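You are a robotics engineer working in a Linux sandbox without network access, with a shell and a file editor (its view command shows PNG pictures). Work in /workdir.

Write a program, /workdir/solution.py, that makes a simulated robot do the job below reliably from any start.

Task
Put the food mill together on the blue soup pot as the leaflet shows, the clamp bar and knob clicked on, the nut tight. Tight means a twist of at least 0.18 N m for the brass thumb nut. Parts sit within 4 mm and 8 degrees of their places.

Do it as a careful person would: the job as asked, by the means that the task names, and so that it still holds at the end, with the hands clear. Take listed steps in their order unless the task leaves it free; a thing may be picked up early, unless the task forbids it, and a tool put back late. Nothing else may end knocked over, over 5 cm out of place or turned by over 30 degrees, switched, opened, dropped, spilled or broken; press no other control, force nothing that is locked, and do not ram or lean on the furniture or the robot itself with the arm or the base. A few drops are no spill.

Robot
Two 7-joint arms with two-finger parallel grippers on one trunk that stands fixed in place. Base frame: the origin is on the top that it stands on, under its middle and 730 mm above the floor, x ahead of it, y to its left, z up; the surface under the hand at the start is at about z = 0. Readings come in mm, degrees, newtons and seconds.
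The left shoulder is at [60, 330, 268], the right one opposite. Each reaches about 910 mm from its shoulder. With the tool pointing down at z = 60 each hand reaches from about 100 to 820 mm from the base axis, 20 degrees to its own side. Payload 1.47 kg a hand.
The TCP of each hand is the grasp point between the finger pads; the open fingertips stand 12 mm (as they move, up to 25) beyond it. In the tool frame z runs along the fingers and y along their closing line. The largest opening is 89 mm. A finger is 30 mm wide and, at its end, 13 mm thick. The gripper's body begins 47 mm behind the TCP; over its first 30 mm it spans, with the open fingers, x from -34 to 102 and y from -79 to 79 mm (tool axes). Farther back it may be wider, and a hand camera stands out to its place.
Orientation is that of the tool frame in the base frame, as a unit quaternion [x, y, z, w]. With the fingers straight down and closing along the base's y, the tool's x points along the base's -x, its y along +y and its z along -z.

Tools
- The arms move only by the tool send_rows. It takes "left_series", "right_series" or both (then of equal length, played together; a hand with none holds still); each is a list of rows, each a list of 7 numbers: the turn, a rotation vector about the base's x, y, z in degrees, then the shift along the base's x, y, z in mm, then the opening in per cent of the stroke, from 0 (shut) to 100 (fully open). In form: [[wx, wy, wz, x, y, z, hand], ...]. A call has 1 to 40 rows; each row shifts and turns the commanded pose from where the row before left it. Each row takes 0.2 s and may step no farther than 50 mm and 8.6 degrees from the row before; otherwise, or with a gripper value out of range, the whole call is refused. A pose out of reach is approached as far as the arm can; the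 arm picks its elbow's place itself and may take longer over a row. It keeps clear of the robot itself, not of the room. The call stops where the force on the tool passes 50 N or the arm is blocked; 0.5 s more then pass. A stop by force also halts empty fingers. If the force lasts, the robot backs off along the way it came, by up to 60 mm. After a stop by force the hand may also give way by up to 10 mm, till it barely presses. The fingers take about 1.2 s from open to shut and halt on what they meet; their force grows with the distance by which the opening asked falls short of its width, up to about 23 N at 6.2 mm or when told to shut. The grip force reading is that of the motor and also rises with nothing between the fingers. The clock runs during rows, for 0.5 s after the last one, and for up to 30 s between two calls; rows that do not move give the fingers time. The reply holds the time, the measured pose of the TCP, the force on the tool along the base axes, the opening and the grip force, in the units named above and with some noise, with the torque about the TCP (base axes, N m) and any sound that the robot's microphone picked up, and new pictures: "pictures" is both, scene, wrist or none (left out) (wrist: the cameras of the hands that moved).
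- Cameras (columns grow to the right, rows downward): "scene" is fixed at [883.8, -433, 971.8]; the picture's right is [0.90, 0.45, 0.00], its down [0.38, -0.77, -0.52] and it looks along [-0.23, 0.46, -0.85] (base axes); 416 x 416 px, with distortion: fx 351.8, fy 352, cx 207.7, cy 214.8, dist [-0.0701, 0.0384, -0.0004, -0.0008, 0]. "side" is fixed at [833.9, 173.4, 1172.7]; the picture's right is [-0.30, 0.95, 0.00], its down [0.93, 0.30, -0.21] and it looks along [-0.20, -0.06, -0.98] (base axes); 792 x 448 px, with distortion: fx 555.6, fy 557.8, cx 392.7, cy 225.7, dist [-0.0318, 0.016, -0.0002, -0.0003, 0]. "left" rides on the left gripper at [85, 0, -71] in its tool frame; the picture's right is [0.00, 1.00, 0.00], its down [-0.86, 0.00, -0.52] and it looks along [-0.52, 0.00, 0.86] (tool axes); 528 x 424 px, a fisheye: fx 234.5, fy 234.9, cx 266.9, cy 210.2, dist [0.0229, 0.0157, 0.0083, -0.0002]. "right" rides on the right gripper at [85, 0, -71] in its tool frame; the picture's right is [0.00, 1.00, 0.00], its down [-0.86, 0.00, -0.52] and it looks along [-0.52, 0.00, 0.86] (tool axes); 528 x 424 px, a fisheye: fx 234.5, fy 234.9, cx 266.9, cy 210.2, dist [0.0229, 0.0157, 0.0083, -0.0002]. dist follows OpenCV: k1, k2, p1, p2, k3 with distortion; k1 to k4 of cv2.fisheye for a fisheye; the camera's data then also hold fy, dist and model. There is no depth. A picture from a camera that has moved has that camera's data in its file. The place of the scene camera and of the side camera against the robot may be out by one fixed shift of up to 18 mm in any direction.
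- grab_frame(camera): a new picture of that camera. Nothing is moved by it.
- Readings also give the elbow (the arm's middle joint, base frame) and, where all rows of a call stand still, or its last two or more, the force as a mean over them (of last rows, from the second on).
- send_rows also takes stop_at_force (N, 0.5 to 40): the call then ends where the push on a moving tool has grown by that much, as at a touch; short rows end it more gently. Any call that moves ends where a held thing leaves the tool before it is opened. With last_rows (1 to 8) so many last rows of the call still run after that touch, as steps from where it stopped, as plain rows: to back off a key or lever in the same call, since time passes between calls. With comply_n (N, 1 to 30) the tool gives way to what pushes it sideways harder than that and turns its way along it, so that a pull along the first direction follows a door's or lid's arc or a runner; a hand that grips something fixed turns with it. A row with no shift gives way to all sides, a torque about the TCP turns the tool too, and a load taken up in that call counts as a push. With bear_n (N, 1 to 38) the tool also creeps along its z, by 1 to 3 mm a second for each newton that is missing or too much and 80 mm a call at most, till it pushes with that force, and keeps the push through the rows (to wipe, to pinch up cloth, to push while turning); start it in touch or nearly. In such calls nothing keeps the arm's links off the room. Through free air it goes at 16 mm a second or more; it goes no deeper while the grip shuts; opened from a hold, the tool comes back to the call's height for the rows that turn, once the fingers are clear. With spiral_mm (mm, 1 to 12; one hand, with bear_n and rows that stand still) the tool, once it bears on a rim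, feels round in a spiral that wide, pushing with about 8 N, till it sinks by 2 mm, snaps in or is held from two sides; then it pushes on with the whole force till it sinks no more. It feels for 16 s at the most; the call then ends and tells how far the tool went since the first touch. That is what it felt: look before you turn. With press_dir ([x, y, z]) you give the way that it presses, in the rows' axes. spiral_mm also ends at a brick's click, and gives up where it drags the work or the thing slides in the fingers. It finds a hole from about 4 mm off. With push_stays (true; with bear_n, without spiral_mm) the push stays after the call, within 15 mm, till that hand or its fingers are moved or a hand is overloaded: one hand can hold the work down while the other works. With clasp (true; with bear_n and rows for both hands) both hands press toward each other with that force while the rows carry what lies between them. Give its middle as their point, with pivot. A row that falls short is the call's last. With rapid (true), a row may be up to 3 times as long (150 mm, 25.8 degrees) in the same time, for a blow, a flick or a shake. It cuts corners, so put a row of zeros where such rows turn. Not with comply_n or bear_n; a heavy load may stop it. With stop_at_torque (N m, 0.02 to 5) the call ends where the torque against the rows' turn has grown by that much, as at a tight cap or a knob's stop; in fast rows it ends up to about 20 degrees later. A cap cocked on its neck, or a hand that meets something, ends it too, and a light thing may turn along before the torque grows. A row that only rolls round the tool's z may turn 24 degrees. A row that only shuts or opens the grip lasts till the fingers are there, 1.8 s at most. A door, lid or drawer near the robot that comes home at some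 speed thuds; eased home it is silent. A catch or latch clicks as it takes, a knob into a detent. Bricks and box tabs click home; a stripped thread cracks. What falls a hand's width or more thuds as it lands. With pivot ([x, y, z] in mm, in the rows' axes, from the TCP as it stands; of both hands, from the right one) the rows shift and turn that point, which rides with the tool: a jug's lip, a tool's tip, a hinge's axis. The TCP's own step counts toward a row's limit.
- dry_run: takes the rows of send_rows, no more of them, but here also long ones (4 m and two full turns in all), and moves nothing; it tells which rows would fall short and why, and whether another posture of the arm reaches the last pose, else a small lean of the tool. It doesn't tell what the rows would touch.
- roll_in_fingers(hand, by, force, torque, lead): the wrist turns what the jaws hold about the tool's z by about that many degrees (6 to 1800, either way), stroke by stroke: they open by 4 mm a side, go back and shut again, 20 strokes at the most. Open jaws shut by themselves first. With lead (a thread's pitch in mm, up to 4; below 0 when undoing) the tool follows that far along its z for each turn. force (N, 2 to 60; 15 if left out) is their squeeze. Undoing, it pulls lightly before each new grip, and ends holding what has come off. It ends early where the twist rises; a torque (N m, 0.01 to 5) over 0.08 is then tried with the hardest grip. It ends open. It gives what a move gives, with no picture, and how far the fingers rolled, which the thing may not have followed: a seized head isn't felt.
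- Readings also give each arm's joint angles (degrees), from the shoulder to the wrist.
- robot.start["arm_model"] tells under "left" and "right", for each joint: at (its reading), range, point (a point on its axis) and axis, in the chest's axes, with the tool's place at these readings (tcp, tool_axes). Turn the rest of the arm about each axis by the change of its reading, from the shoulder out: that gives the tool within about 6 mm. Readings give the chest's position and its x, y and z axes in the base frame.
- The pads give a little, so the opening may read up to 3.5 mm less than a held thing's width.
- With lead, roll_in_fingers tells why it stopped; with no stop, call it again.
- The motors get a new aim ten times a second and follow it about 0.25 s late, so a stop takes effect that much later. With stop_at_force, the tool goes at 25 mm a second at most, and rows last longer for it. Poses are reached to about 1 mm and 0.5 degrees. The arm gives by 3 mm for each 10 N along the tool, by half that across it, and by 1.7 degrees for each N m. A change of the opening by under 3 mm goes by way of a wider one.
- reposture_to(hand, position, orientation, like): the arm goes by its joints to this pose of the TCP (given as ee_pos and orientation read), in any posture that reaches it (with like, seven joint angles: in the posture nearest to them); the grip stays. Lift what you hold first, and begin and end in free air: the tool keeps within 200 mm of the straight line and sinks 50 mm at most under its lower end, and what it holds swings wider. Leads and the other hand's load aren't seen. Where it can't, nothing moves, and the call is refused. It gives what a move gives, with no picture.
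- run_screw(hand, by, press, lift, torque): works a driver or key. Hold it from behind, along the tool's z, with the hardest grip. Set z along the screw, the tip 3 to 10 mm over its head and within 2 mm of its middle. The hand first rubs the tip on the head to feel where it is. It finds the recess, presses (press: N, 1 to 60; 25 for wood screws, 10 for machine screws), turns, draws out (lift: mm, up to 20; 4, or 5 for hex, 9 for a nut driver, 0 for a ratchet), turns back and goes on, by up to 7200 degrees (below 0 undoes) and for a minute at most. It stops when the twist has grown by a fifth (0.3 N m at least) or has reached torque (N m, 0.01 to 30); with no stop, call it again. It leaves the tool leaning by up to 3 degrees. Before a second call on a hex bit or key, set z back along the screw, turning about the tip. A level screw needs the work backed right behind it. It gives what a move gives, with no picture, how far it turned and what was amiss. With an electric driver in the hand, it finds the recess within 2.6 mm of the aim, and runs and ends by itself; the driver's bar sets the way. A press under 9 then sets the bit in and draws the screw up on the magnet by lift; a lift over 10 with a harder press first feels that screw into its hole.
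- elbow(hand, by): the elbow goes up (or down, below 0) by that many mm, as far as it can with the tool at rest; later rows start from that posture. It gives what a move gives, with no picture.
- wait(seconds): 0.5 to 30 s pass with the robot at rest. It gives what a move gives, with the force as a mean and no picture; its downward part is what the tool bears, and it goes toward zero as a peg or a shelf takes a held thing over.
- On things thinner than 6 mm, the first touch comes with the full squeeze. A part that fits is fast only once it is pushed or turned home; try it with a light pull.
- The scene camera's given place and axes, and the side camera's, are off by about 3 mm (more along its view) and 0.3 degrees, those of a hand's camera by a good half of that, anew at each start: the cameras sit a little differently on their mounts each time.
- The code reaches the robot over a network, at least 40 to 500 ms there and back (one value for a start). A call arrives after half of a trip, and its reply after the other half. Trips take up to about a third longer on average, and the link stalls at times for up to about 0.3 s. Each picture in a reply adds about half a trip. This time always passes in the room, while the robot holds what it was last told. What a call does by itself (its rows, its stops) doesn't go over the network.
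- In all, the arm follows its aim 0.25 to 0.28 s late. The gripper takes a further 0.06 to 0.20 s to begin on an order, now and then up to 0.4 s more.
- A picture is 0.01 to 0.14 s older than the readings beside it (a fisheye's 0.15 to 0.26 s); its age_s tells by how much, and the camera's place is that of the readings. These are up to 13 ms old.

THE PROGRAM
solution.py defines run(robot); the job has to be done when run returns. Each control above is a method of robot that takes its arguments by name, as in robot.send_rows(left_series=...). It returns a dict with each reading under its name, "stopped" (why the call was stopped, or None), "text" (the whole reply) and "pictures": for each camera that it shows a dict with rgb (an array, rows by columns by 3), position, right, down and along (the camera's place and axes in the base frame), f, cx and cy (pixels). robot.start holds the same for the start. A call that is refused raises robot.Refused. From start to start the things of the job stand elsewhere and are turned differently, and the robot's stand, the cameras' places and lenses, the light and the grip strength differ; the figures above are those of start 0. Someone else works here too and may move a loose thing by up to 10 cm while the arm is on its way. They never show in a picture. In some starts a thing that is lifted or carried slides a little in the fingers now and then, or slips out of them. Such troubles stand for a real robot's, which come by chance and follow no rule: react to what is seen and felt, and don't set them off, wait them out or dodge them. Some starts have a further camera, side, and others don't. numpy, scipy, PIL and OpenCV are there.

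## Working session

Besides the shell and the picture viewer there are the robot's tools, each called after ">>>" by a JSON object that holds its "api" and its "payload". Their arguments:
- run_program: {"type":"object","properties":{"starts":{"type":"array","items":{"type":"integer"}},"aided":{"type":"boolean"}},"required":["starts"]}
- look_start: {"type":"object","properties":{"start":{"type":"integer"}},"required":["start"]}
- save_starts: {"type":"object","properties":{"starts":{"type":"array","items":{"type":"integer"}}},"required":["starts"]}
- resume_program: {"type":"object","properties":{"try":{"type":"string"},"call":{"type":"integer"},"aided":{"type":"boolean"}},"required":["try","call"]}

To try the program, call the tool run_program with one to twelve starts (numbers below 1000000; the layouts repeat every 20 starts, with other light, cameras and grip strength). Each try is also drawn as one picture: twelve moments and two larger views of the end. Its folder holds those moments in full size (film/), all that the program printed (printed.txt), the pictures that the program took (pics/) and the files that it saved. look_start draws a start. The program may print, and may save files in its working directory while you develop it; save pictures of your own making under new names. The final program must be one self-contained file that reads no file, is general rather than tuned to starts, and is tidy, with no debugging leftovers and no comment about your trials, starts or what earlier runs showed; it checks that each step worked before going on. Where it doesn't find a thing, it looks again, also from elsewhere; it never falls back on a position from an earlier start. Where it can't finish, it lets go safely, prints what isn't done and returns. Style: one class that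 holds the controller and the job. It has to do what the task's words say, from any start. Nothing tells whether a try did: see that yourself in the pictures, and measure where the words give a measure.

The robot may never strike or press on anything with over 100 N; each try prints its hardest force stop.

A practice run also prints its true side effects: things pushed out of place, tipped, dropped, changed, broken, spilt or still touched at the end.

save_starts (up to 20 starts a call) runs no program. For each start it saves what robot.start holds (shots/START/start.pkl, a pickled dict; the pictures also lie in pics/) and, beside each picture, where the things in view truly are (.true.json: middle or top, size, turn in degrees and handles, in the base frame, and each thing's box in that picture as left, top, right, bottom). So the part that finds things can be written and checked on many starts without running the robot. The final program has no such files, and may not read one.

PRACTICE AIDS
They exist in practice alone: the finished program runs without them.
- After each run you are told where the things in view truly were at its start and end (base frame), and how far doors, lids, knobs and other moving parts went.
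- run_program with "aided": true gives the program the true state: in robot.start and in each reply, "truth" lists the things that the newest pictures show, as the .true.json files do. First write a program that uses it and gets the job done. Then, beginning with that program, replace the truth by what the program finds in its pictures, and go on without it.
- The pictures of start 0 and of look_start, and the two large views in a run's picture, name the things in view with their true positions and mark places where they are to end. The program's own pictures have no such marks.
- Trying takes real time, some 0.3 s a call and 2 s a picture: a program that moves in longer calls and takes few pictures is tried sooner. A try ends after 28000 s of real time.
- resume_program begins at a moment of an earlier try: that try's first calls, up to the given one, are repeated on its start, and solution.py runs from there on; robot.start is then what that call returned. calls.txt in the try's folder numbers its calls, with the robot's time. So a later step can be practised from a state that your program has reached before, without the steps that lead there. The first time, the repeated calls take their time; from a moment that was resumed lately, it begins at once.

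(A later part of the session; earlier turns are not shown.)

```bash
cd /workdir; python3 -c "
import json,pickle,glob
for s in range(20):
    d=pickle.load(open(f'shots/{s}/start.pkl','rb'))
    print('==',s,list(d['pictures']),d['left_ee_pos'],d['right_ee_pos'],d['pictures']['scene']['position'],d['pictures']['scene']['rgb'].shape,d['chest position'], d['pictures'].get('side',{}).get('position'))
    seen={}
    for f in glob.glob(f'shots/{s}/pics/*.true.json'):
        for t in json.load(open(f))['things']:
            seen[(t['name'],tuple(t['centre']))]=t
    for k in sorted(seen):
        t=seen[k]; print('   ',t['name'].ljust(18),t['centre'],t['size'],t['yaw'],t['tilt'],t['foot_top_z'],t.get('handles',''))
"
```

```text
== 0 ['scene', 'right', 'left', 'side'] [418.0, 199.0, 320.4] [437.4, -151.6, 285.6] [ 883.8 -433.   971.8] (416, 416, 3) [0.1, 0.1, 267.9] [ 833.9  173.4 1172.7]
    beech board        [522.0, 462.0, 15.0] [300.0, 280.0, 29.0] 86.0 0 [0.0, 29.0] 
    beech board        [530.0, -140.0, 5.0] [300.0, 280.0, 9.0] 90.0 0 [0.0, 9.0] 
    brass thumb nut    [690.0, 133.0, 8.0] [28.0, 27.0, 16.0] -134.0 0 [0.0, 16.0] 
    clamp bar          [633.0, 271.0, 20.0] [181.0, 27.0, 31.0] 109.0 3 [0.0, 40.0] 
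    coil spring        [626.0, -343.0, 15.0] [20.0, 19.0, 30.0] 176.0 0 [0.0, 30.0] 
    crank arm          [641.0, 536.0, 28.0] [83.0, 22.0, 30.0] -97.0 6 [9.0, 47.0] 
    crank knob         [601.0, -241.0, 28.0] [27.0, 26.0, 38.0] 142.0 0 [9.0, 47.0] 
    enamel soup pot    [458.0, 177.0, 45.0] [142.0, 142.0, 90.0] -172.0 0 [0.0, 90.0] 
    leaflet            [221.0, 256.0, 133.0] [420.0, 193.0, 265.0] 91.0 0 [0.0, 265.0] 
    mill hopper        [485.0, -150.0, 44.0] [251.0, 170.0, 70.0] -90.0 0 [9.0, 79.0] [[485.0, -240.0, 57.0]]
    mill paddle        [370.0, 564.0, 62.0] [108.0, 108.0, 113.0] 105.0 12 [-7.0, 132.0] [[368.0, 564.0, 71.0]]
    sieve disc         [481.0, 386.0, 22.0] [118.0, 118.0, 26.0] 71.0 0 [9.0, 35.0] [[481.0, 386.0, 25.0]]
== 1 ['scene', 'right', 'left', 'side'] [423.5, 186.5, 270.2] [447.6, -118.0, 277.6] [843.2 503.7 942.7] (416, 416, 3) [0.1, 0.0, 267.9] [ 907.9 -209.  1064.4]
    beech board        [506.0, 274.0, 15.0] [300.0, 280.0, 29.0] 88.0 0 [0.0, 29.0] 
    beech board        [528.0, -308.0, 5.0] [300.0, 280.0, 9.0] 93.0 0 [0.0, 9.0] 
    brass thumb nut    [679.0, -375.0, 14.0] [28.0, 27.0, 16.0] -86.0 31 [0.0, 28.0] 
    clamp bar          [536.0, 330.0, 25.0] [181.0, 27.0, 31.0] 88.0 0 [9.0, 40.0] 
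    coil spring        [676.0, -98.0, 15.0] [20.0, 19.0, 30.0] -125.0 0 [0.0, 30.0] 
    crank arm          [627.0, 216.0, 24.0] [83.0, 22.0, 30.0] -136.0 0 [9.0, 39.0] 
    crank knob         [697.0, -253.0, 13.0] [27.0, 26.0, 38.0] 86.0 85 [-2.0, 27.0] 
    enamel soup pot    [527.0, -1.0, 45.0] [142.0, 142.0, 90.0] 68.0 0 [0.0, 90.0] 
    leaflet            [202.0, 28.0, 133.0] [420.0, 193.0, 265.0] 94.0 0 [0.0, 265.0] 
    mill hopper        [483.0, -321.0, 44.0] [251.0, 170.0, 70.0] -87.0 0 [9.0, 79.0] [[488.0, -410.0, 57.0]]
    mill paddle        [422.0, 342.0, 66.0] [108.0, 108.0, 113.0] 66.0 3 [6.0, 126.0] [[422.0, 342.0, 75.0]]
    sieve disc         [439.0, 201.0, 22.0] [118.0, 118.0, 26.0] 88.0 0 [9.0, 35.0] [[439.0, 201.0, 25.0]]
== 2 ['scene', 'right', 'left', 'side'] [349.2, 177.2, 350.8] [429.7, -172.3, 297.0] [1049.8 -515.1  887.4] (416, 416, 3) [0.1, -0.1, 268.1] [ 881.5  136.2 1092.3]
    beech board        [515.0, -347.0, 5.0] [300.0, 280.0, 9.0] 84.0 0 [0.0, 9.0] 
    beech board        [533.0, 253.0, 15.0] [300.0, 280.0, 29.0] 91.0 0 [0.0, 29.0] 
    brass thumb nut    [651.0, -461.0, 14.0] [28.0, 27.0, 16.0] -100.0 30 [0.0, 28.0] 
    clamp bar          [642.0, 345.0, 20.0] [181.0, 27.0, 31.0] 3.0 3 [0.0, 40.0] 
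    coil spring        [647.0, -301.0, 24.0] [20.0, 19.0, 30.0] -159.0 0 [9.0, 39.0] 
    crank arm          [679.0, 8.0, 15.0] [83.0, 22.0, 30.0] -153.0 0 [0.0, 30.0] 
    crank knob         [628.0, -91.0, 19.0] [27.0, 26.0, 38.0] -161.0 0 [0.0, 38.0] 
    enamel soup pot    [498.0, -75.0, 45.0] [142.0, 142.0, 90.0] 96.0 0 [0.0, 90.0] 
    leaflet            [204.0, -51.0, 133.0] [420.0, 193.0, 265.0] 95.0 0 [0.0, 265.0] 
    mill hopper        [469.0, -352.0, 44.0] [251.0, 170.0, 70.0] -96.0 0 [9.0, 79.0] [[459.0, -441.0, 57.0]]
    mill paddle        [410.0, 339.0, 66.0] [108.0, 108.0, 113.0] 59.0 2 [6.0, 125.0] [[410.0, 339.0, 74.0]]
    sieve disc         [535.0, 110.0, 22.0] [118.0, 118.0, 26.0] -156.0 0 [9.0, 35.0] [[535.0, 110.0, 25.0]]
== 3 ['scene', 'right', 'left', 'side'] [346.6, 181.8, 367.4] [366.9, -136.9, 353.1] [ 876.7 -576.3  986.6] (416, 416, 3) [-0.1, -0.1, 268.0] [ 803.7  179.8 1195.8]
    beech board        [448.0, -323.0, 5.0] [300.0, 280.0, 9.0] 90.0 0 [0.0, 9.0] 
    beech board        [480.0, 290.0, 15.0] [300.0, 280.0, 29.0] 90.0 0 [0.0, 29.0] 
    brass thumb nut    [491.0, -202.0, 17.0] [28.0, 27.0, 16.0] -33.0 0 [9.0, 25.0] 
    clamp bar          [644.0, 325.0, 20.0] [181.0, 27.0, 31.0] -73.0 3 [0.0, 40.0] 
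    coil spring        [596.0, 23.0, 15.0] [20.0, 19.0, 30.0] -171.0 0 [0.0, 30.0] 
    crank arm          [590.0, 176.0, 24.0] [83.0, 22.0, 30.0] -82.0 0 [9.0, 39.0] 
    crank knob         [636.0, -377.0, 19.0] [27.0, 26.0, 38.0] 21.0 0 [0.0, 38.0] 
    enamel soup pot    [482.0, -32.0, 45.0] [142.0, 142.0, 90.0] -12.0 0 [0.0, 90.0] 
    leaflet            [222.0, 70.0, 133.0] [420.0, 193.0, 265.0] 91.0 0 [0.0, 265.0] 
    mill hopper        [367.0, -386.0, 44.0] [251.0, 170.0, 70.0] -156.0 0 [9.0, 79.0] [[285.0, -423.0, 57.0]]
    mill paddle        [351.0, 466.0, 59.0] [108.0, 108.0, 113.0] -133.0 21 [-20.0, 139.0] [[351.0, 469.0, 67.0]]
    sieve disc         [432.0, 251.0, 22.0] [118.0, 118.0, 26.0] -163.0 0 [9.0, 35.0] [[432.0, 251.0, 25.0]]
== 4 ['scene', 'right', 'left', 'side'] [363.1, 146.4, 347.4] [665.0, -330.1, 216.2] [1153.  -553.2  813.7] (416, 416, 3) [0.1, 0.1, 267.9] [ 843.6   80.  1100.1]
    beech board        [531.0, -367.0, 5.0] [300.0, 280.0, 9.0] 85.0 0 [0.0, 9.0] 
    beech board        [535.0, 257.0, 15.0] [300.0, 280.0, 29.0] 89.0 0 [0.0, 29.0] 
    brass thumb nut    [694.0, -108.0, 8.0] [28.0, 27.0, 16.0] -127.0 0 [0.0, 16.0] 
    clamp bar          [694.0, 244.0, 20.0] [181.0, 27.0, 31.0] -80.0 3 [0.0, 40.0] 
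    coil spring        [669.0, -162.0, 15.0] [20.0, 19.0, 30.0] 29.0 0 [0.0, 30.0] 
    crank arm          [649.0, 79.0, 21.0] [83.0, 22.0, 30.0] -96.0 8 [0.0, 41.0] 
    crank knob         [718.0, -289.0, 19.0] [27.0, 26.0, 38.0] 114.0 0 [0.0, 38.0] 
    enamel soup pot    [515.0, -76.0, 45.0] [142.0, 142.0, 90.0] -61.0 0 [0.0, 90.0] 
    leaflet            [205.0, 33.0, 133.0] [420.0, 193.0, 265.0] 104.0 0 [0.0, 265.0] 
    mill hopper        [485.0, -373.0, 44.0] [251.0, 170.0, 70.0] -95.0 0 [9.0, 79.0] [[477.0, -462.0, 57.0]]
    mill paddle        [584.0, 222.0, 65.0] [108.0, 108.0, 113.0] 2.0 0 [9.0, 122.0] [[584.0, 222.0, 74.0]]
    sieve disc         [433.0, 126.0, 22.0] [118.0, 118.0, 26.0] 2.0 0 [9.0, 35.0] [[433.0, 126.0, 25.0]]
== 5 ['scene', 'right', 'left', 'side'] [337.3, 199.3, 360.0] [433.9, -160.6, 280.6] [ 916.1 -828.2  649.3] (416, 416, 3) [-0.0, 0.1, 267.9] [ 808.8   25.5 1141.5]
    beech board        [505.0, 300.0, 15.0] [300.0, 280.0, 29.0] 92.0 0 [0.0, 29.0] 
    beech board        [526.0, -325.0, 5.0] [300.0, 280.0, 9.0] 81.0 0 [0.0, 9.0] 
    brass thumb nut    [643.0, -33.0, 8.0] [28.0, 27.0, 16.0] -127.0 0 [0.0, 16.0] 
    clamp bar          [685.0, 376.0, 16.0] [181.0, 27.0, 31.0] -92.0 0 [0.0, 31.0] 
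    coil spring        [618.0, -207.0, 24.0] [20.0, 19.0, 30.0] -149.0 0 [9.0, 39.0] 
    crank arm          [458.0, 124.0, 15.0] [83.0, 22.0, 30.0] 180.0 0 [0.0, 30.0] 
    crank knob         [636.0, 58.0, 19.0] [27.0, 26.0, 38.0] 110.0 0 [0.0, 38.0] 
    enamel soup pot    [441.0, 10.0, 45.0] [142.0, 142.0, 90.0] 6.0 0 [0.0, 90.0] 
    leaflet            [211.0, 5.0, 133.0] [420.0, 193.0, 265.0] 87.0 0 [0.0, 265.0] 
    mill hopper        [471.0, -402.0, 44.0] [251.0, 170.0, 70.0] 21.0 0 [9.0, 79.0] [[554.0, -369.0, 57.0]]
    mill paddle        [515.0, 397.0, 65.0] [108.0, 108.0, 113.0] -59.0 0 [9.0, 122.0] [[515.0, 397.0, 74.0]]
    sieve disc         [443.0, 222.0, 22.0] [118.0, 118.0, 26.0] 92.0 0 [9.0, 35.0] [[443.0, 222.0, 25.0]]
== 6 ['scene', 'right', 'left', 'side'] [450.7, 207.0, 295.4] [360.6, -152.7, 352.8] [ 920.  -664.6  850.9] (416, 416, 3) [0.1, 0.0, 268.1] [ 686.7  128.4 1156.7]
    beech board        [530.0, -340.0, 5.0] [300.0, 280.0, 9.0] 90.0 0 [0.0, 9.0] 
    beech board        [534.0, 259.0, 15.0] [300.0, 280.0, 29.0] 88.0 0 [0.0, 29.0] 
    brass thumb nut    [520.0, -41.0, 8.0] [28.0, 27.0, 16.0] 50.0 0 [0.0, 16.0] 
    clamp bar          [579.0, 258.0, 25.0] [181.0, 27.0, 31.0] 88.0 0 [9.0, 40.0] 
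    coil spring        [474.0, -140.0, 15.0] [20.0, 19.0, 30.0] 61.0 0 [0.0, 30.0] 
    crank arm          [527.0, 37.0, 15.0] [83.0, 22.0, 30.0] 75.0 0 [0.0, 30.0] 
    crank knob         [586.0, -164.0, 13.0] [27.0, 26.0, 38.0] 14.0 83 [-8.0, 33.0] 
    enamel soup pot    [669.0, -30.0, 45.0] [142.0, 142.0, 90.0] -112.0 0 [0.0, 90.0] 
    leaflet            [236.0, -44.0, 133.0] [420.0, 193.0, 265.0] 81.0 0 [0.0, 265.0] 
    mill hopper        [485.0, -350.0, 44.0] [251.0, 170.0, 70.0] -90.0 0 [9.0, 79.0] [[485.0, -440.0, 57.0]]
    mill paddle        [406.0, 387.0, 65.0] [108.0, 108.0, 113.0] 76.0 0 [9.0, 122.0] [[406.0, 387.0, 74.0]]
    sieve disc         [467.0, 186.0, 22.0] [118.0, 118.0, 26.0] 88.0 0 [9.0, 35.0] [[467.0, 186.0, 25.0]]
== 7 ['scene', 'right', 'left', 'side'] [364.5, 285.5, 356.6] [387.5, -56.0, 306.6] [ 924.7 -561.2  739.2] (416, 416, 3) [0.3, -0.1, 268.0] [ 915.1  300.7 1056.7]
    beech board        [549.0, 419.0, 15.0] [300.0, 280.0, 29.0] 88.0 0 [0.0, 29.0] 
    beech board        [551.0, -200.0, 5.0] [300.0, 280.0, 9.0] 88.0 0 [0.0, 9.0] 
    brass thumb nut    [660.0, -98.0, 17.0] [28.0, 27.0, 16.0] -142.0 0 [9.0, 25.0] 
    clamp bar          [621.0, 106.0, 16.0] [181.0, 27.0, 31.0] 119.0 0 [0.0, 31.0] 
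    coil spring        [499.0, -13.0, 15.0] [20.0, 19.0, 30.0] 10.0 0 [0.0, 30.0] 
    crank arm          [706.0, 505.0, 21.0] [83.0, 22.0, 30.0] 120.0 12 [0.0, 43.0] 
    crank knob         [365.0, -92.0, 19.0] [27.0, 26.0, 38.0] -143.0 0 [0.0, 38.0] 
    enamel soup pot    [447.0, 128.0, 45.0] [142.0, 142.0, 90.0] -82.0 0 [0.0, 90.0] 
    leaflet            [205.0, 54.0, 133.0] [420.0, 193.0, 265.0] 96.0 0 [0.0, 265.0] 
    mill hopper        [473.0, -234.0, 44.0] [251.0, 170.0, 70.0] 176.0 0 [9.0, 79.0] [[383.0, -228.0, 57.0]]
    mill paddle        [415.0, 518.0, 65.0] [108.0, 108.0, 113.0] -2.0 0 [9.0, 122.0] [[415.0, 518.0, 74.0]]
    sieve disc         [564.0, 421.0, 22.0] [118.0, 118.0, 26.0] -85.0 0 [9.0, 35.0] [[564.0, 421.0, 25.0]]
== 8 ['scene', 'right', 'left', 'side'] [393.4, 243.9, 310.2] [378.3, -101.5, 295.0] [ 985.5 -366.3  965.9] (416, 416, 3) [0.2, 0.1, 268.0] [ 590.7  105.5 1140.5]
    beech board        [517.0, -273.0, 5.0] [300.0, 280.0, 9.0] 91.0 0 [0.0, 9.0] 
    beech board        [520.0, 340.0, 15.0] [300.0, 280.0, 29.0] 90.0 0 [0.0, 29.0] 
    brass thumb nut    [599.0, -360.0, 17.0] [28.0, 27.0, 16.0] -142.0 0 [9.0, 25.0] 
    clamp bar          [700.0, 167.0, 16.0] [181.0, 27.0, 31.0] 101.0 0 [0.0, 31.0] 
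    coil spring        [695.0, -179.0, 15.0] [20.0, 19.0, 30.0] -27.0 0 [0.0, 30.0] 
    crank arm          [688.0, 383.0, 15.0] [83.0, 22.0, 30.0] 89.0 0 [0.0, 30.0] 
    crank knob         [629.0, 55.0, 19.0] [27.0, 26.0, 38.0] -110.0 0 [0.0, 38.0] 
    enamel soup pot    [456.0, 93.0, 45.0] [142.0, 142.0, 90.0] -172.0 0 [0.0, 90.0] 
    leaflet            [245.0, 148.0, 133.0] [420.0, 193.0, 265.0] 89.0 0 [0.0, 265.0] 
    mill hopper        [473.0, -284.0, 44.0] [251.0, 170.0, 70.0] -89.0 0 [9.0, 79.0] [[474.0, -373.0, 57.0]]
    mill paddle        [536.0, 484.0, 65.0] [108.0, 108.0, 113.0] 82.0 0 [9.0, 122.0] [[536.0, 484.0, 74.0]]
    sieve disc         [439.0, 267.0, 22.0] [118.0, 118.0, 26.0] 8.0 0 [9.0, 35.0] [[439.0, 267.0, 25.0]]
== 9 ['scene', 'right', 'left', 'side'] [379.2, 265.1, 298.2] [377.2, -105.6, 338.9] [ 974.1 -466.6  900.1] (416, 416, 3) [0.0, 0.1, 267.9] [ 953.8  -71.7 1447.9]
    beech board        [518.0, 395.0, 15.0] [300.0, 280.0, 29.0] 88.0 0 [0.0, 29.0] 
    beech board        [522.0, -256.0, 5.0] [300.0, 280.0, 9.0] 97.0 0 [0.0, 9.0] 
    brass thumb nut    [561.0, -408.0, 15.0] [28.0, 27.0, 16.0] 164.0 36 [-3.0, 32.0] 
    clamp bar          [525.0, 470.0, 25.0] [181.0, 27.0, 31.0] 131.0 0 [9.0, 40.0] 
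    coil spring        [654.0, -326.0, 24.0] [20.0, 19.0, 30.0] 133.0 0 [9.0, 39.0] 
    crank arm          [715.0, 309.0, 15.0] [83.0, 22.0, 30.0] 76.0 0 [0.0, 30.0] 
    crank knob         [431.0, -22.0, 19.0] [27.0, 26.0, 38.0] -90.0 0 [0.0, 38.0] 
    enamel soup pot    [592.0, 24.0, 45.0] [142.0, 142.0, 90.0] 85.0 0 [0.0, 90.0] 
    leaflet            [218.0, 64.0, 133.0] [420.0, 193.0, 265.0] 83.0 0 [0.0, 265.0] 
    mill hopper        [479.0, -233.0, 44.0] [251.0, 170.0, 70.0] -85.0 0 [9.0, 79.0] [[486.0, -322.0, 57.0]]
    mill paddle        [348.0, 402.0, 58.0] [108.0, 108.0, 113.0] 16.0 16 [-15.0, 130.0] [[346.0, 401.0, 66.0]]
    sieve disc         [521.0, 260.0, 22.0] [118.0, 118.0, 26.0] 120.0 0 [9.0, 35.0] [[521.0, 260.0, 25.0]]
== 10 ['scene', 'right', 'left', 'side'] [367.2, 135.9, 353.7] [429.9, -171.1, 302.0] [ 992.8 -797.   685.8] (416, 416, 3) [-0.1, 0.0, 268.1] [ 768.2 -234.8 1503.4]
    beech board        [537.0, 241.0, 15.0] [300.0, 280.0, 29.0] 91.0 0 [0.0, 29.0] 
    beech board        [539.0, -326.0, 5.0] [300.0, 280.0, 9.0] 99.0 0 [0.0, 9.0] 
    brass thumb nut    [429.0, -105.0, 8.0] [28.0, 27.0, 16.0] 73.0 0 [0.0, 16.0] 
    clamp bar          [575.0, 372.0, 20.0] [181.0, 27.0, 31.0] -62.0 3 [0.0, 40.0] 
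    coil spring        [458.0, -171.0, 15.0] [20.0, 19.0, 30.0] -25.0 0 [0.0, 30.0] 
    crank arm          [679.0, 203.0, 24.0] [83.0, 22.0, 30.0] -138.0 15 [0.0, 49.0] 
    crank knob         [512.0, -187.0, 28.0] [27.0, 26.0, 38.0] 140.0 0 [9.0, 47.0] 
    enamel soup pot    [627.0, -37.0, 45.0] [142.0, 142.0, 90.0] 145.0 0 [0.0, 90.0] 
    leaflet            [237.0, -150.0, 133.0] [420.0, 193.0, 265.0] 85.0 0 [0.0, 265.0] 
    mill hopper        [495.0, -409.0, 44.0] [251.0, 170.0, 70.0] -93.0 0 [9.0, 79.0] [[490.0, -499.0, 57.0]]
    mill paddle        [415.0, 370.0, 65.0] [108.0, 108.0, 113.0] 62.0 0 [9.0, 122.0] [[415.0, 370.0, 74.0]]
    sieve disc         [445.0, 107.0, 22.0] [118.0, 118.0, 26.0] -173.0 0 [9.0, 35.0] [[445.0, 107.0, 25.0]]
== 11 ['scene', 'right', 'left', 'side'] [404.5, 225.0, 300.7] [441.0, -140.3, 269.2] [1061.1 -583.6  791.8] (416, 416, 3) [-0.0, 0.2, 268.0] [ 957.1   69.4 1118.7]
    beech board        [530.0, 340.0, 15.0] [300.0, 280.0, 29.0] 90.0 0 [0.0, 29.0] 
    beech board        [533.0, -254.0, 5.0] [300.0, 280.0, 9.0] 92.0 0 [0.0, 9.0] 
    brass thumb nut    [693.0, -347.0, 8.0] [28.0, 27.0, 16.0] 44.0 0 [0.0, 16.0] 
    clamp bar          [567.0, 293.0, 25.0] [181.0, 27.0, 31.0] -172.0 0 [9.0, 40.0] 
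    coil spring        [709.0, -239.0, 15.0] [20.0, 19.0, 30.0] -145.0 0 [0.0, 30.0] 
    crank arm          [685.0, 387.0, 21.0] [83.0, 22.0, 30.0] 112.0 14 [0.0, 41.0] 
    crank knob         [439.0, 61.0, 19.0] [27.0, 26.0, 38.0] -50.0 0 [0.0, 38.0] 
    enamel soup pot    [566.0, 69.0, 45.0] [142.0, 142.0, 90.0] 6.0 0 [0.0, 90.0] 
    leaflet            [214.0, 67.0, 133.0] [420.0, 193.0, 265.0] 94.0 0 [0.0, 265.0] 
    mill hopper        [488.0, -266.0, 44.0] [251.0, 170.0, 70.0] -88.0 0 [9.0, 79.0] [[491.0, -355.0, 57.0]]
    mill paddle        [404.0, 455.0, 65.0] [108.0, 108.0, 113.0] -75.0 0 [9.0, 122.0] [[404.0, 455.0, 74.0]]
    sieve disc         [413.0, 188.0, 22.0] [118.0, 118.0, 26.0] 2.0 9 [0.0, 44.0] [[413.0, 188.0, 25.0]]
== 12 ['scene', 'right', 'left', 'side'] [407.3, 219.7, 310.6] [433.6, -330.0, 310.3] [1192.3 -527.8 1204.7] (416, 416, 3) [-0.0, -0.0, 268.1] [ 836.8  -15.3 1120.8]
    beech board        [524.0, -268.0, 5.0] [300.0, 280.0, 9.0] 97.0 0 [0.0, 9.0] 
    beech board        [525.0, 334.0, 15.0] [300.0, 280.0, 29.0] 89.0 0 [0.0, 29.0] 
    brass thumb nut    [475.0, -124.0, 17.0] [28.0, 27.0, 16.0] -61.0 0 [9.0, 25.0] 
    clamp bar          [694.0, 200.0, 16.0] [181.0, 27.0, 31.0] 94.0 0 [0.0, 31.0] 
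    coil spring        [676.0, -61.0, 15.0] [20.0, 19.0, 30.0] -73.0 0 [0.0, 30.0] 
    crank arm          [598.0, 159.0, 18.0] [83.0, 22.0, 30.0] -15.0 28 [-1.0, 37.0] 
    crank knob         [440.0, -187.0, 28.0] [27.0, 26.0, 38.0] 29.0 0 [9.0, 47.0] 
    enamel soup pot    [466.0, 54.0, 45.0] [142.0, 142.0, 90.0] 91.0 0 [0.0, 90.0] 
    leaflet            [208.0, 33.0, 133.0] [420.0, 193.0, 265.0] 103.0 0 [0.0, 265.0] 
    mill hopper        [418.0, -332.0, 44.0] [251.0, 170.0, 70.0] -170.0 0 [9.0, 79.0] [[330.0, -348.0, 57.0]]
    mill paddle        [532.0, 483.0, 65.0] [108.0, 108.0, 113.0] -156.0 0 [9.0, 122.0] [[532.0, 483.0, 74.0]]
    sieve disc         [435.0, 302.0, 22.0] [118.0, 118.0, 26.0] -169.0 0 [9.0, 35.0] [[435.0, 302.0, 25.0]]
== 13 ['scene', 'right', 'left', 'side'] [420.4, 193.5, 298.0] [380.1, -94.6, 299.7] [ 805.  -580.2  959.9] (416, 416, 3) [0.1, -0.1, 268.0] [1005.9 -171.5 1474. ]
    beech board        [521.0, -247.0, 5.0] [300.0, 280.0, 9.0] 88.0 0 [0.0, 9.0] 
    beech board        [540.0, 350.0, 15.0] [300.0, 280.0, 29.0] 86.0 0 [0.0, 29.0] 
    brass thumb nut    [700.0, -43.0, 8.0] [28.0, 27.0, 16.0] 83.0 0 [0.0, 16.0] 
    clamp bar          [572.0, 304.0, 25.0] [181.0, 27.0, 31.0] -92.0 0 [9.0, 40.0] 
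    coil spring        [645.0, -431.0, 10.0] [20.0, 19.0, 30.0] -4.0 90 [-4.0, 24.0] 
    crank arm          [647.0, 172.0, 20.0] [83.0, 22.0, 30.0] -36.0 11 [0.0, 41.0] 
    crank knob         [555.0, -12.0, 19.0] [27.0, 26.0, 38.0] 174.0 0 [0.0, 38.0] 
    enamel soup pot    [447.0, 53.0, 45.0] [142.0, 142.0, 90.0] 86.0 0 [0.0, 90.0] 
    leaflet            [217.0, 23.0, 133.0] [420.0, 193.0, 265.0] 82.0 0 [0.0, 265.0] 
    mill hopper        [449.0, -292.0, 44.0] [251.0, 170.0, 70.0] -94.0 0 [9.0, 79.0] [[443.0, -382.0, 57.0]]
    mill paddle        [376.0, 474.0, 58.0] [108.0, 108.0, 113.0] -18.0 16 [-16.0, 132.0] [[374.0, 474.0, 66.0]]
    sieve disc         [447.0, 231.0, 22.0] [118.0, 118.0, 26.0] -96.0 0 [9.0, 35.0] [[447.0, 231.0, 25.0]]
== 14 ['scene', 'right', 'left', 'side'] [367.7, 135.0, 332.8] [373.3, -118.5, 327.6] [1178.3 -528.6  800.2] (416, 416, 3) [0.0, 0.2, 267.9] [ 825.9  -37.4 1181.8]
    beech board        [512.0, -284.0, 5.0] [300.0, 280.0, 9.0] 95.0 0 [0.0, 9.0] 
    beech board        [518.0, 348.0, 15.0] [300.0, 280.0, 29.0] 93.0 0 [0.0, 29.0] 
    brass thumb nut    [697.0, -330.0, 8.0] [28.0, 27.0, 16.0] 74.0 0 [0.0, 16.0] 
    clamp bar          [562.0, 350.0, 25.0] [181.0, 27.0, 31.0] 93.0 0 [9.0, 40.0] 
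    coil spring        [580.0, -154.0, 24.0] [20.0, 19.0, 30.0] -84.0 0 [9.0, 39.0] 
    crank arm          [703.0, 277.0, 15.0] [83.0, 22.0, 30.0] -110.0 0 [0.0, 30.0] 
    crank knob         [598.0, -309.0, 28.0] [27.0, 26.0, 38.0] 80.0 0 [9.0, 47.0] 
    enamel soup pot    [608.0, 64.0, 45.0] [142.0, 142.0, 90.0] 150.0 0 [0.0, 90.0] 
    leaflet            [240.0, 19.0, 133.0] [420.0, 193.0, 265.0] 92.0 0 [0.0, 265.0] 
    mill hopper        [474.0, -348.0, 44.0] [251.0, 170.0, 70.0] 94.0 0 [9.0, 79.0] [[468.0, -258.0, 57.0]]
    mill paddle        [383.0, 479.0, 65.0] [108.0, 108.0, 113.0] 117.0 0 [9.0, 122.0] [[383.0, 479.0, 74.0]]
    sieve disc         [426.0, 105.0, 13.0] [118.0, 118.0, 26.0] -85.0 0 [0.0, 26.0] [[426.0, 105.0, 16.0]]
== 15 ['scene', 'right', 'left', 'side'] [357.8, 158.6, 352.1] [425.8, -181.4, 306.5] [  933.5 -1014.1   938.4] (416, 416, 3) [0.1, -0.0, 268.1] [ 776.4  217.7 1100.6]
    beech board        [470.0, -316.0, 5.0] [300.0, 280.0, 9.0] 79.0 0 [0.0, 9.0] 
    beech board        [485.0, 323.0, 15.0] [300.0, 280.0, 29.0] 96.0 0 [0.0, 29.0] 
    brass thumb nut    [665.0, -147.0, 8.0] [28.0, 27.0, 16.0] -87.0 0 [0.0, 16.0] 
    clamp bar          [370.0, 386.0, 20.0] [181.0, 27.0, 31.0] -30.0 3 [0.0, 40.0] 
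    coil spring        [541.0, -348.0, 24.0] [20.0, 19.0, 30.0] -23.0 0 [9.0, 39.0] 
    crank arm          [607.0, 45.0, 15.0] [83.0, 22.0, 30.0] 116.0 0 [0.0, 30.0] 
    crank knob         [597.0, -75.0, 19.0] [27.0, 26.0, 38.0] -147.0 0 [0.0, 38.0] 
    enamel soup pot    [447.0, 8.0, 45.0] [142.0, 142.0, 90.0] -130.0 0 [0.0, 90.0] 
    leaflet            [176.0, -34.0, 133.0] [420.0, 193.0, 265.0] 86.0 0 [0.0, 265.0] 
    mill hopper        [424.0, -318.0, 44.0] [251.0, 170.0, 70.0] -101.0 0 [9.0, 79.0] [[407.0, -406.0, 57.0]]
    mill paddle        [639.0, 356.0, 63.0] [108.0, 108.0, 113.0] 9.0 9 [-1.0, 128.0] [[641.0, 356.0, 72.0]]
    sieve disc         [414.0, 229.0, 22.0] [118.0, 118.0, 26.0] 19.0 0 [9.0, 35.0] [[414.0, 229.0, 25.0]]
== 16 ['scene', 'right', 'left', 'side'] [381.0, 262.7, 307.8] [361.8, -150.0, 356.1] [1083.  -613.2  813.4] (416, 416, 3) [0.0, -0.1, 268.1] [ 676.3   61.4 1222.2]
    beech board        [509.0, 390.0, 15.0] [300.0, 280.0, 29.0] 88.0 0 [0.0, 29.0] 
    beech board        [538.0, -260.0, 5.0] [300.0, 280.0, 9.0] 82.0 0 [0.0, 9.0] 
    brass thumb nut    [366.0, 140.0, 8.0] [28.0, 27.0, 16.0] -140.0 0 [0.0, 16.0] 
    clamp bar          [610.0, 275.0, 20.0] [181.0, 27.0, 31.0] -30.0 3 [0.0, 40.0] 
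    coil spring        [642.0, -51.0, 15.0] [20.0, 19.0, 30.0] -107.0 0 [0.0, 30.0] 
    crank arm          [718.0, -32.0, 15.0] [83.0, 22.0, 30.0] -95.0 0 [0.0, 30.0] 
    crank knob         [543.0, -448.0, 19.0] [27.0, 26.0, 38.0] -141.0 0 [0.0, 38.0] 
    enamel soup pot    [504.0, 54.0, 45.0] [142.0, 142.0, 90.0] -94.0 0 [0.0, 90.0] 
    leaflet            [229.0, 141.0, 133.0] [420.0, 193.0, 265.0] 92.0 0 [0.0, 265.0] 
    mill hopper        [491.0, -271.0, 44.0] [251.0, 170.0, 70.0] -6.0 0 [9.0, 79.0] [[580.0, -280.0, 57.0]]
    mill paddle        [336.0, 496.0, 58.0] [108.0, 108.0, 113.0] 0.0 14 [-11.0, 127.0] [[334.0, 496.0, 66.0]]
    sieve disc         [523.0, 467.0, 22.0] [118.0, 118.0, 26.0] 92.0 0 [9.0, 35.0] [[523.0, 467.0, 25.0]]
== 17 ['scene', 'right', 'left', 'side'] [375.0, 112.8, 305.0] [418.3, -198.1, 307.9] [ 963.5 -885.7  703.6] (416, 416, 3) [0.1, -0.0, 267.9] [ 965.5 -248.2 1110.2]
    beech board        [519.0, -367.0, 5.0] [300.0, 280.0, 9.0] 87.0 0 [0.0, 9.0] 
    beech board        [547.0, 265.0, 15.0] [300.0, 280.0, 29.0] 98.0 0 [0.0, 29.0] 
    brass thumb nut    [371.0, -122.0, 8.0] [28.0, 27.0, 16.0] -128.0 0 [0.0, 16.0] 
    clamp bar          [603.0, 341.0, 25.0] [181.0, 27.0, 31.0] -34.0 0 [9.0, 40.0] 
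    coil spring        [706.0, -478.0, 15.0] [20.0, 19.0, 30.0] 41.0 0 [0.0, 30.0] 
    crank arm          [685.0, 142.0, 24.0] [83.0, 22.0, 30.0] -4.0 0 [9.0, 39.0] 
    crank knob         [684.0, 52.0, 19.0] [27.0, 26.0, 38.0] -106.0 0 [0.0, 38.0] 
    enamel soup pot    [583.0, -75.0, 45.0] [142.0, 142.0, 90.0] 6.0 0 [0.0, 90.0] 
    leaflet            [225.0, -2.0, 133.0] [420.0, 193.0, 265.0] 90.0 0 [0.0, 265.0] 
    mill hopper        [551.0, -495.0, 44.0] [251.0, 170.0, 70.0] -93.0 0 [9.0, 79.0] [[546.0, -584.0, 57.0]]
    mill paddle        [427.0, 278.0, 65.0] [108.0, 108.0, 113.0] -89.0 0 [9.0, 122.0] [[427.0, 278.0, 74.0]]
    sieve disc         [468.0, 126.0, 22.0] [118.0, 118.0, 26.0] -114.0 0 [9.0, 35.0] [[468.0, 126.0, 25.0]]
== 18 ['scene', 'right', 'left', 'side'] [361.1, 151.8, 344.6] [411.3, -212.3, 288.0] [1242.  -953.2 1499.2] (416, 416, 3) [0.1, 0.0, 268.1] [ 883.1   32.1 1123.7]
    beech board        [519.0, -350.0, 5.0] [300.0, 280.0, 9.0] 86.0 0 [0.0, 9.0] 
    beech board        [532.0, 256.0, 15.0] [300.0, 280.0, 29.0] 96.0 0 [0.0, 29.0] 
    brass thumb nut    [605.0, -473.0, 17.0] [28.0, 27.0, 16.0] -53.0 0 [9.0, 25.0] 
    clamp bar          [576.0, 261.0, 25.0] [181.0, 27.0, 31.0] 96.0 0 [9.0, 40.0] 
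    coil spring        [682.0, -393.0, 10.0] [20.0, 19.0, 30.0] -90.0 90 [-3.0, 22.0] 
    crank arm          [696.0, 253.0, 21.0] [83.0, 22.0, 30.0] 163.0 8 [0.0, 42.0] 
    crank knob         [505.0, -75.0, 19.0] [27.0, 26.0, 38.0] -86.0 0 [0.0, 38.0] 
    enamel soup pot    [660.0, -37.0, 45.0] [142.0, 142.0, 90.0] 162.0 0 [0.0, 90.0] 
    leaflet            [212.0, 16.0, 133.0] [420.0, 193.0, 265.0] 92.0 0 [0.0, 265.0] 
    mill hopper        [432.0, -402.0, 44.0] [251.0, 170.0, 70.0] 178.0 0 [9.0, 79.0] [[342.0, -398.0, 57.0]]
    mill paddle        [417.0, 365.0, 65.0] [108.0, 108.0, 113.0] 66.0 0 [9.0, 122.0] [[417.0, 365.0, 74.0]]
    sieve disc         [486.0, 70.0, 19.0] [118.0, 118.0, 26.0] 87.0 6 [-1.0, 39.0] [[486.0, 70.0, 22.0]]
== 19 ['scene', 'right', 'left', 'side'] [383.7, 259.0, 336.7] [433.4, -163.1, 291.5] [1119.6 -713.4  666.2] (416, 416, 3) [0.1, 0.1, 268.2] [ 564.    73.4 1193.2]
    beech board        [528.0, -258.0, 5.0] [300.0, 280.0, 9.0] 89.0 0 [0.0, 9.0] 
    beech board        [539.0, 320.0, 15.0] [300.0, 280.0, 29.0] 96.0 0 [0.0, 29.0] 
    brass thumb nut    [637.0, 53.0, 8.0] [28.0, 27.0, 16.0] 83.0 0 [0.0, 16.0] 
    clamp bar          [584.0, 324.0, 25.0] [181.0, 27.0, 31.0] 96.0 0 [9.0, 40.0] 
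    coil spring        [664.0, 128.0, 15.0] [20.0, 19.0, 30.0] 68.0 0 [0.0, 30.0] 
    crank arm          [669.0, 392.0, 24.0] [83.0, 22.0, 30.0] -81.0 0 [9.0, 39.0] 
    crank knob         [701.0, -382.0, 19.0] [27.0, 26.0, 38.0] 55.0 0 [0.0, 38.0] 
    enamel soup pot    [506.0, 32.0, 45.0] [142.0, 142.0, 90.0] -58.0 0 [0.0, 90.0] 
    leaflet            [229.0, 29.0, 133.0] [420.0, 193.0, 265.0] 101.0 0 [0.0, 265.0] 
    mill hopper        [512.0, -368.0, 44.0] [251.0, 170.0, 70.0] -133.0 0 [9.0, 79.0] [[451.0, -434.0, 57.0]]
    mill paddle        [456.0, 459.0, 65.0] [108.0, 108.0, 113.0] 108.0 0 [9.0, 122.0] [[456.0, 459.0, 74.0]]
    sieve disc         [464.0, 217.0, 22.0] [118.0, 118.0, 26.0] 76.0 0 [9.0, 35.0] [[464.0, 217.0, 25.0]]
```

```bash
cd /workdir; mkdir -p v; python3 -c "
import cv2,numpy as np,pickle
ims=[]
for s in range(20):
    d=pickle.load(open(f'shots/{s}/start.pkl','rb'))
    im=d['pictures']['scene']['rgb'][...,::-1].copy()
    im=cv2.resize(im,(416,416))
    cv2.putText(im,str(s),(5,20),0,0.7,(0,255,255),2)
    ims.append(im)
cv2.imwrite('v/a.png',np.vstack([np.hstack(ims[i*4:i*4+4]) for i in range(3)]))
cv2.imwrite('v/b.png',np.vstack([np.hstack(ims[i*4:i*4+4]) for i in range(3,5)]))
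"
```

```text
(no output)
```

View /workdir/v/a.png

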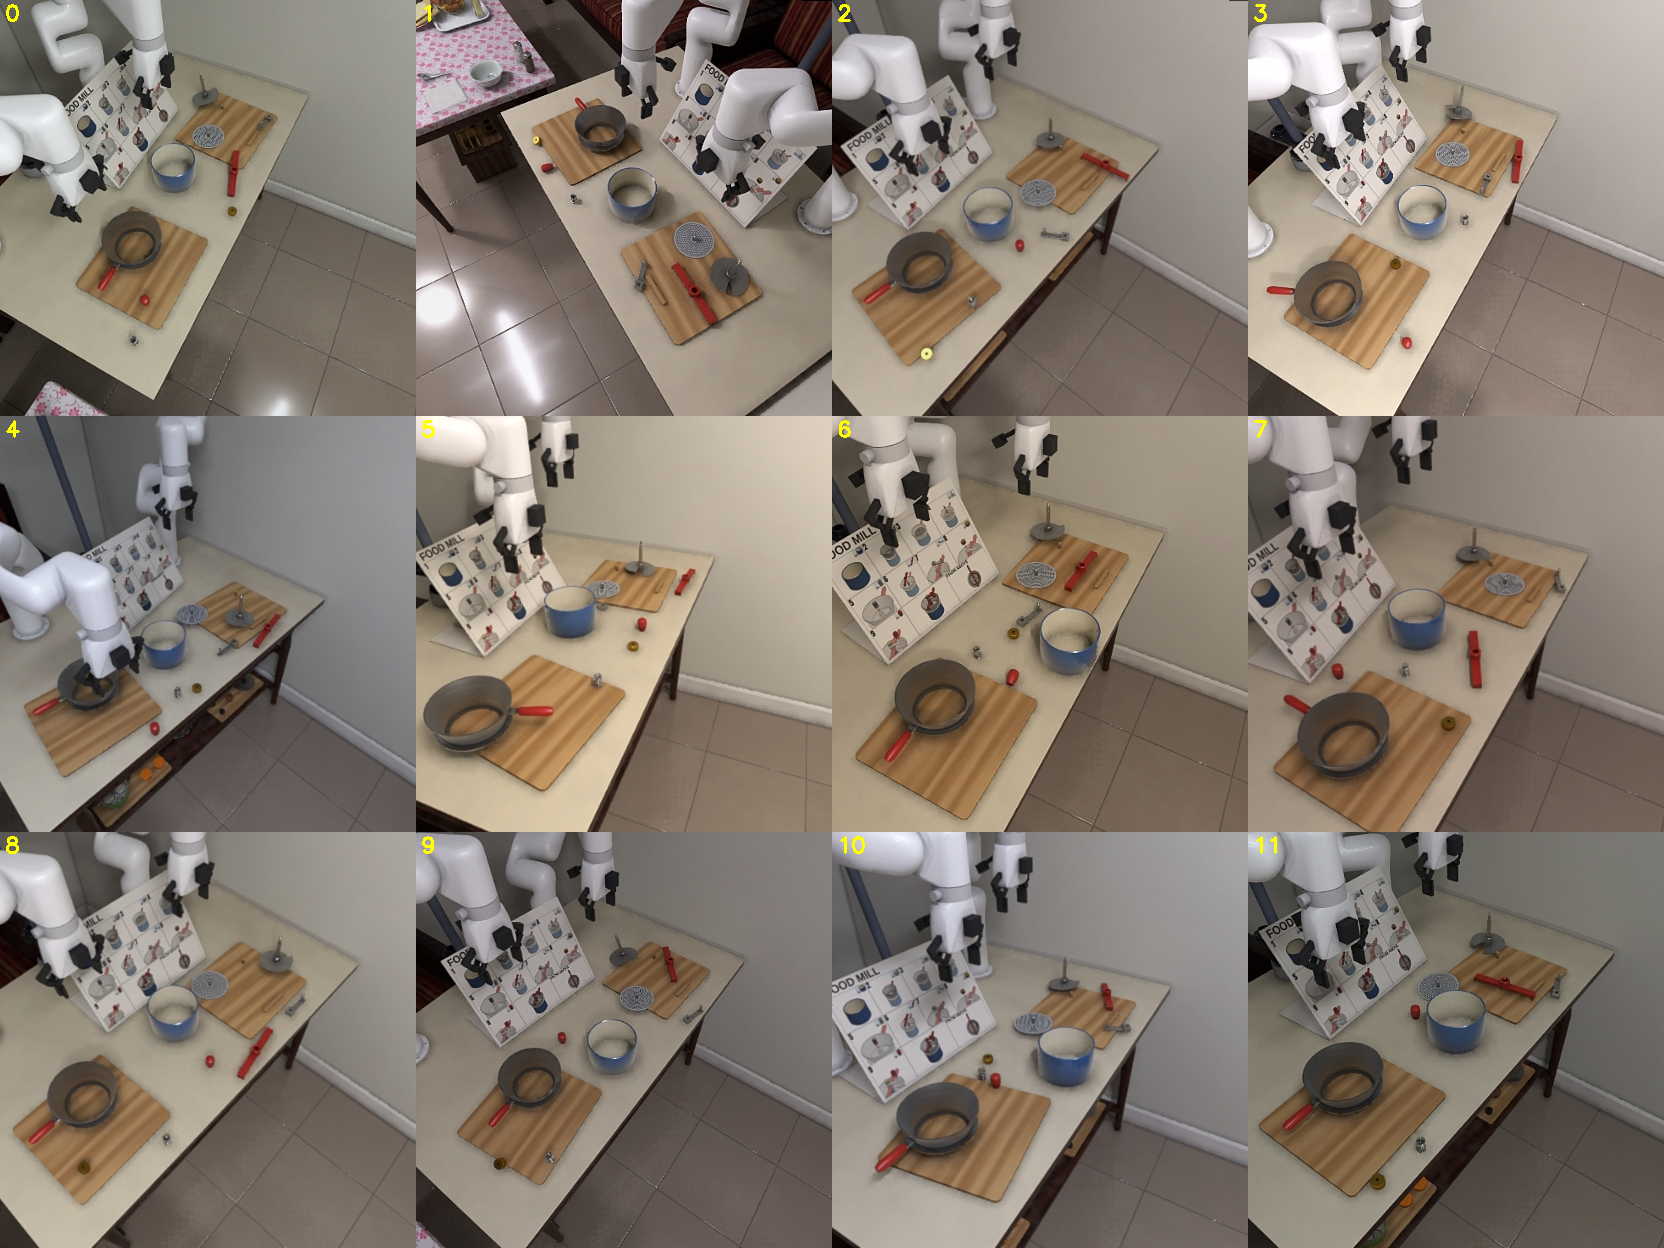

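```bash
cd /workdir; cat > lib0.py <<'EOF'
import numpy as np, cv2, pickle, math
from scipy.spatial.transform import Rotation as Rot
DOWN = Rot.from_quat([0,1,0,0])
def Rz(a): return Rot.from_euler('z',a,degrees=True)
def Ry(a): return Rot.from_euler('y',a,degrees=True)
def Rx(a): return Rot.from_euler('x',a,degrees=True)
class B:
    def __init__(s, robot):
        s.r=robot; s.last=robot.start; s.n=0
        s.grip={'left':100,'right':100}
    def pose(s,h):
        return np.array(s.last[h+'_ee_pos'],float), Rot.from_quat(s.last[h+'_orientation'])
    def rows(s,h,p,R,g=None,step=45,astep=8):
        p0,R0=s.pose(h)
        if p is None: p=p0
        if R is None: R=R0
        if g is not None: s.grip[h]=g
        d=np.array(p,float)-p0; w=(R*R0.inv()).as_rotvec(degrees=True)
        n=max(1,int(math.ceil(max(np.linalg.norm(d)/step,np.linalg.norm(w)/astep))))
        return [[*map(float,w/n),*map(float,d/n),s.grip[h]]]*n
    def go(s,h,p=None,R=None,g=None,step=45,astep=8,**kw):
        rows=s.rows(h,p,R,g,step,astep)
        for i in range(0,len(rows),40):
            s.last=s.r.send_rows(**{h+'_series':rows[i:i+40]},**kw)
            if s.last['stopped']: print('STOP',s.last['stopped']); break
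        return s.last
    def shot(s,cam,name):
        r=s.r.grab_frame(camera=cam)
        pic=r['pictures'][cam]
        pickle.dump(pic,open(name+'.pkl','wb'))
        cv2.imwrite(name+'.png',pic['rgb'][...,::-1])
        return r
    def aim(s,h,target,dist,yaw,pitch):
        """camera looks at target from dist; tool = Rz(yaw)*Ry(pitch)*DOWN"""
        R=Rz(yaw)*Ry(pitch)*DOWN
        along=R.apply([-0.518,0,0.855]); cam=np.array(target,float)-along*dist
        return cam-R.apply([85,0,-71]),R
EOF
cat lib0.py > solution.py; cat >> solution.py <<'EOF'
def run(robot):
    b=B(robot)
    # leaflet from the front
    h='left'
    b.go(h,[480,256,330],Rz(-90)*DOWN)
    b.go(h,[480,256,330],Rz(-179)*DOWN)
    print(b.last['text'])
    for i,(t,d) in enumerate([((221,256,133),260),((221,140,133),190),((221,370,133),190),((221,256,133),190)]):
        p,R=b.aim(h,t,d,-179,12)
        print(p)
        b.go(h,p,R)
        b.r.wait(seconds=0.5)
        r=b.shot(h,f'leaf{i}')
    print(r.keys()); print(r['text'])
EOF
```

```text
(no output)
```

>>> {"api": "run_program", "payload": {"starts": [0], "aided": true}}

```text
start 0: the program ran to its end; ended at 14 s after 14 calls; force stops 0; side effects: mill leaflet is still touched; picture: runs/002_start0/film.png
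truly, at the start (base frame, mm): enamel soup pot middle [458.0, 177.0, 45.0], turned -172.0 degrees; mill hopper middle [485.0, -150.0, 44.0], turned -90.0 degrees; sieve disc middle [481.0, 386.0, 22.0], turned 71.0 degrees; mill paddle middle [370.0, 564.0, 62.0], turned 105.0 degrees; coil spring middle [626.0, -343.0, 15.0], turned 176.0 degrees; crank arm middle [641.0, 536.0, 28.0], turned -97.0 degrees; clamp bar middle [633.0, 271.0, 20.0], turned 109.0 degrees; brass thumb nut middle [690.0, 133.0, 8.0], turned -134.0 degrees; crank knob middle [601.0, -241.0, 28.0], turned 142.0 degrees; beech board middle [530.0, -140.0, 5.0], turned 90.0 degrees; leaflet middle [221.0, 256.0, 133.0], turned 91.0 degrees; beech board middle [522.0, 462.0, 15.0], turned 86.0 degrees
truly, at the end (base frame, mm): enamel soup pot middle [458.0, 177.0, 45.0], turned -172.0 degrees; mill hopper middle [485.0, -150.0, 44.0], turned -90.0 degrees; sieve disc middle [481.0, 386.0, 22.0], turned 71.0 degrees; mill paddle middle [370.0, 564.0, 62.0], turned 105.0 degrees; coil spring middle [626.0, -343.0, 15.0], turned 176.0 degrees; crank arm middle [641.0, 536.0, 28.0], turned -97.0 degrees; clamp bar middle [633.0, 271.0, 20.0], turned 109.0 degrees; brass thumb nut middle [690.0, 133.0, 8.0], turned -134.0 degrees; crank knob middle [601.0, -241.0, 28.0], turned 142.0 degrees; beech board middle [530.0, -140.0, 5.0], turned 90.0 degrees; leaflet middle [225.0, 249.0, 133.0], turned 90.0 degrees; beech board middle [522.0, 462.0, 15.0], turned 86.0 degrees
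STOP stopped in row 10 (left hand): the arm was blocked (upper arm on something outside); the commanded pose is now the measured one
STOP stopped in row 2 (left hand): the arm was blocked (upper arm on something outside); the commanded pose is now the measured one
time_s: 3.6
left_ee_pos: [458.8, 237.2, 325.7]
left_orientation: [0.505, 0.863, 0.001, 0.003]
left_wrist_force: [-0.4, -0.1, -0.1]
left_ft_torque: [-0.03, -0.03, 0.01]
left_finger_gap: 89.0
left_gripper_force: 0.1
left_joint angles: [122.9, -74.2, -52.6, 109.0, -60.0, 117.4, -175.9]
left_elbow: [243.7, 535.9, 378.3]
left hand out of reach, approached as far as the arm can: row 2 (row 2: joint 7 at its end (1 is at the shoulder); short by 1.0 mm and 3.0 degrees)
right_ee_pos: [437.1, -151.5, 285.6]
right_orientation: [-0.001, 1.0, 0.0, 0.0]
right_wrist_force: [-0.2, 0.4, -0.4]
right_ft_torque: [0.0, -0.02, -0.01]
right_finger_gap: 88.8
right_gripper_force: 0.0
right_joint angles: [83.3, -19.8, -50.6, 119.4, -15.8, 74.0, -141.2]
right_elbow: [92.4, -400.0, 552.4]
left joints allow a turn about the tool's z of: [0.0, -360.0]
the left upper arm leant on something, up to 45 N
chest position: [-0.0, -0.0, 267.9]
chest axes: [[1.0, 0.0, 0.0002], [0.0, 1.0, 0.0005], [-0.0002, -0.0005, 1.0]]
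hardest press of base, trunk or arm so far: 42 N
stops so far: 2
stopped in row 2 (left hand): the arm was blocked (upper arm on something outside); the commanded pose is now the measured one
[238.13472388 256.29908772 291.32278479]
STOP stopped in row 2 (left hand): the arm was blocked (upper arm on something outside); the commanded pose is now the measured one
[215.11411326 139.89726146 225.24177298]
STOP stopped in row 2 (left hand): the arm was blocked (upper arm on something outside); the commanded pose is now the measured one
[215.11411326 369.89726146 225.24177298]
STOP stopped in row 2 (left hand): the arm was blocked (upper arm on something outside); the commanded pose is now the measured one
[215.11411326 255.89726146 225.24177298]
STOP stopped in row 2 (left hand): the arm was blocked (upper arm on something outside); the commanded pose is now the measured one
dict_keys(['stopped', 'text', 'taken', 'truth', 'pictures'])
taken
```

```bash
cd /workdir; cat lib0.py > solution.py; cat >> solution.py <<'EOF'
def run(robot):
    b=B(robot)
    h='left'
    b.go(h,[480,256,330],Rz(90)*DOWN)
    b.go(h,[480,256,330],Rz(179)*DOWN)
    print(b.last['text'])
    for i,(p,pit) in enumerate([((400,256,260),-15),((370,150,240),-15),((370,360,240),-15),((370,256,240),-15),((390,150,140),-15),((390,256,140),-15),((390,360,150),-15)]):
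        R=Rz(179)*Ry(pit)*DOWN
        b.go(h,p,R)
        print(b.last['left_joint angles'],b.last['left_elbow'])
        b.r.wait(seconds=0.5)
        r=b.shot(h,f'leaf{i}')
    print(r.keys()); print(r['text']); print(r['truth'])
EOF
```

```text
(no output)
```

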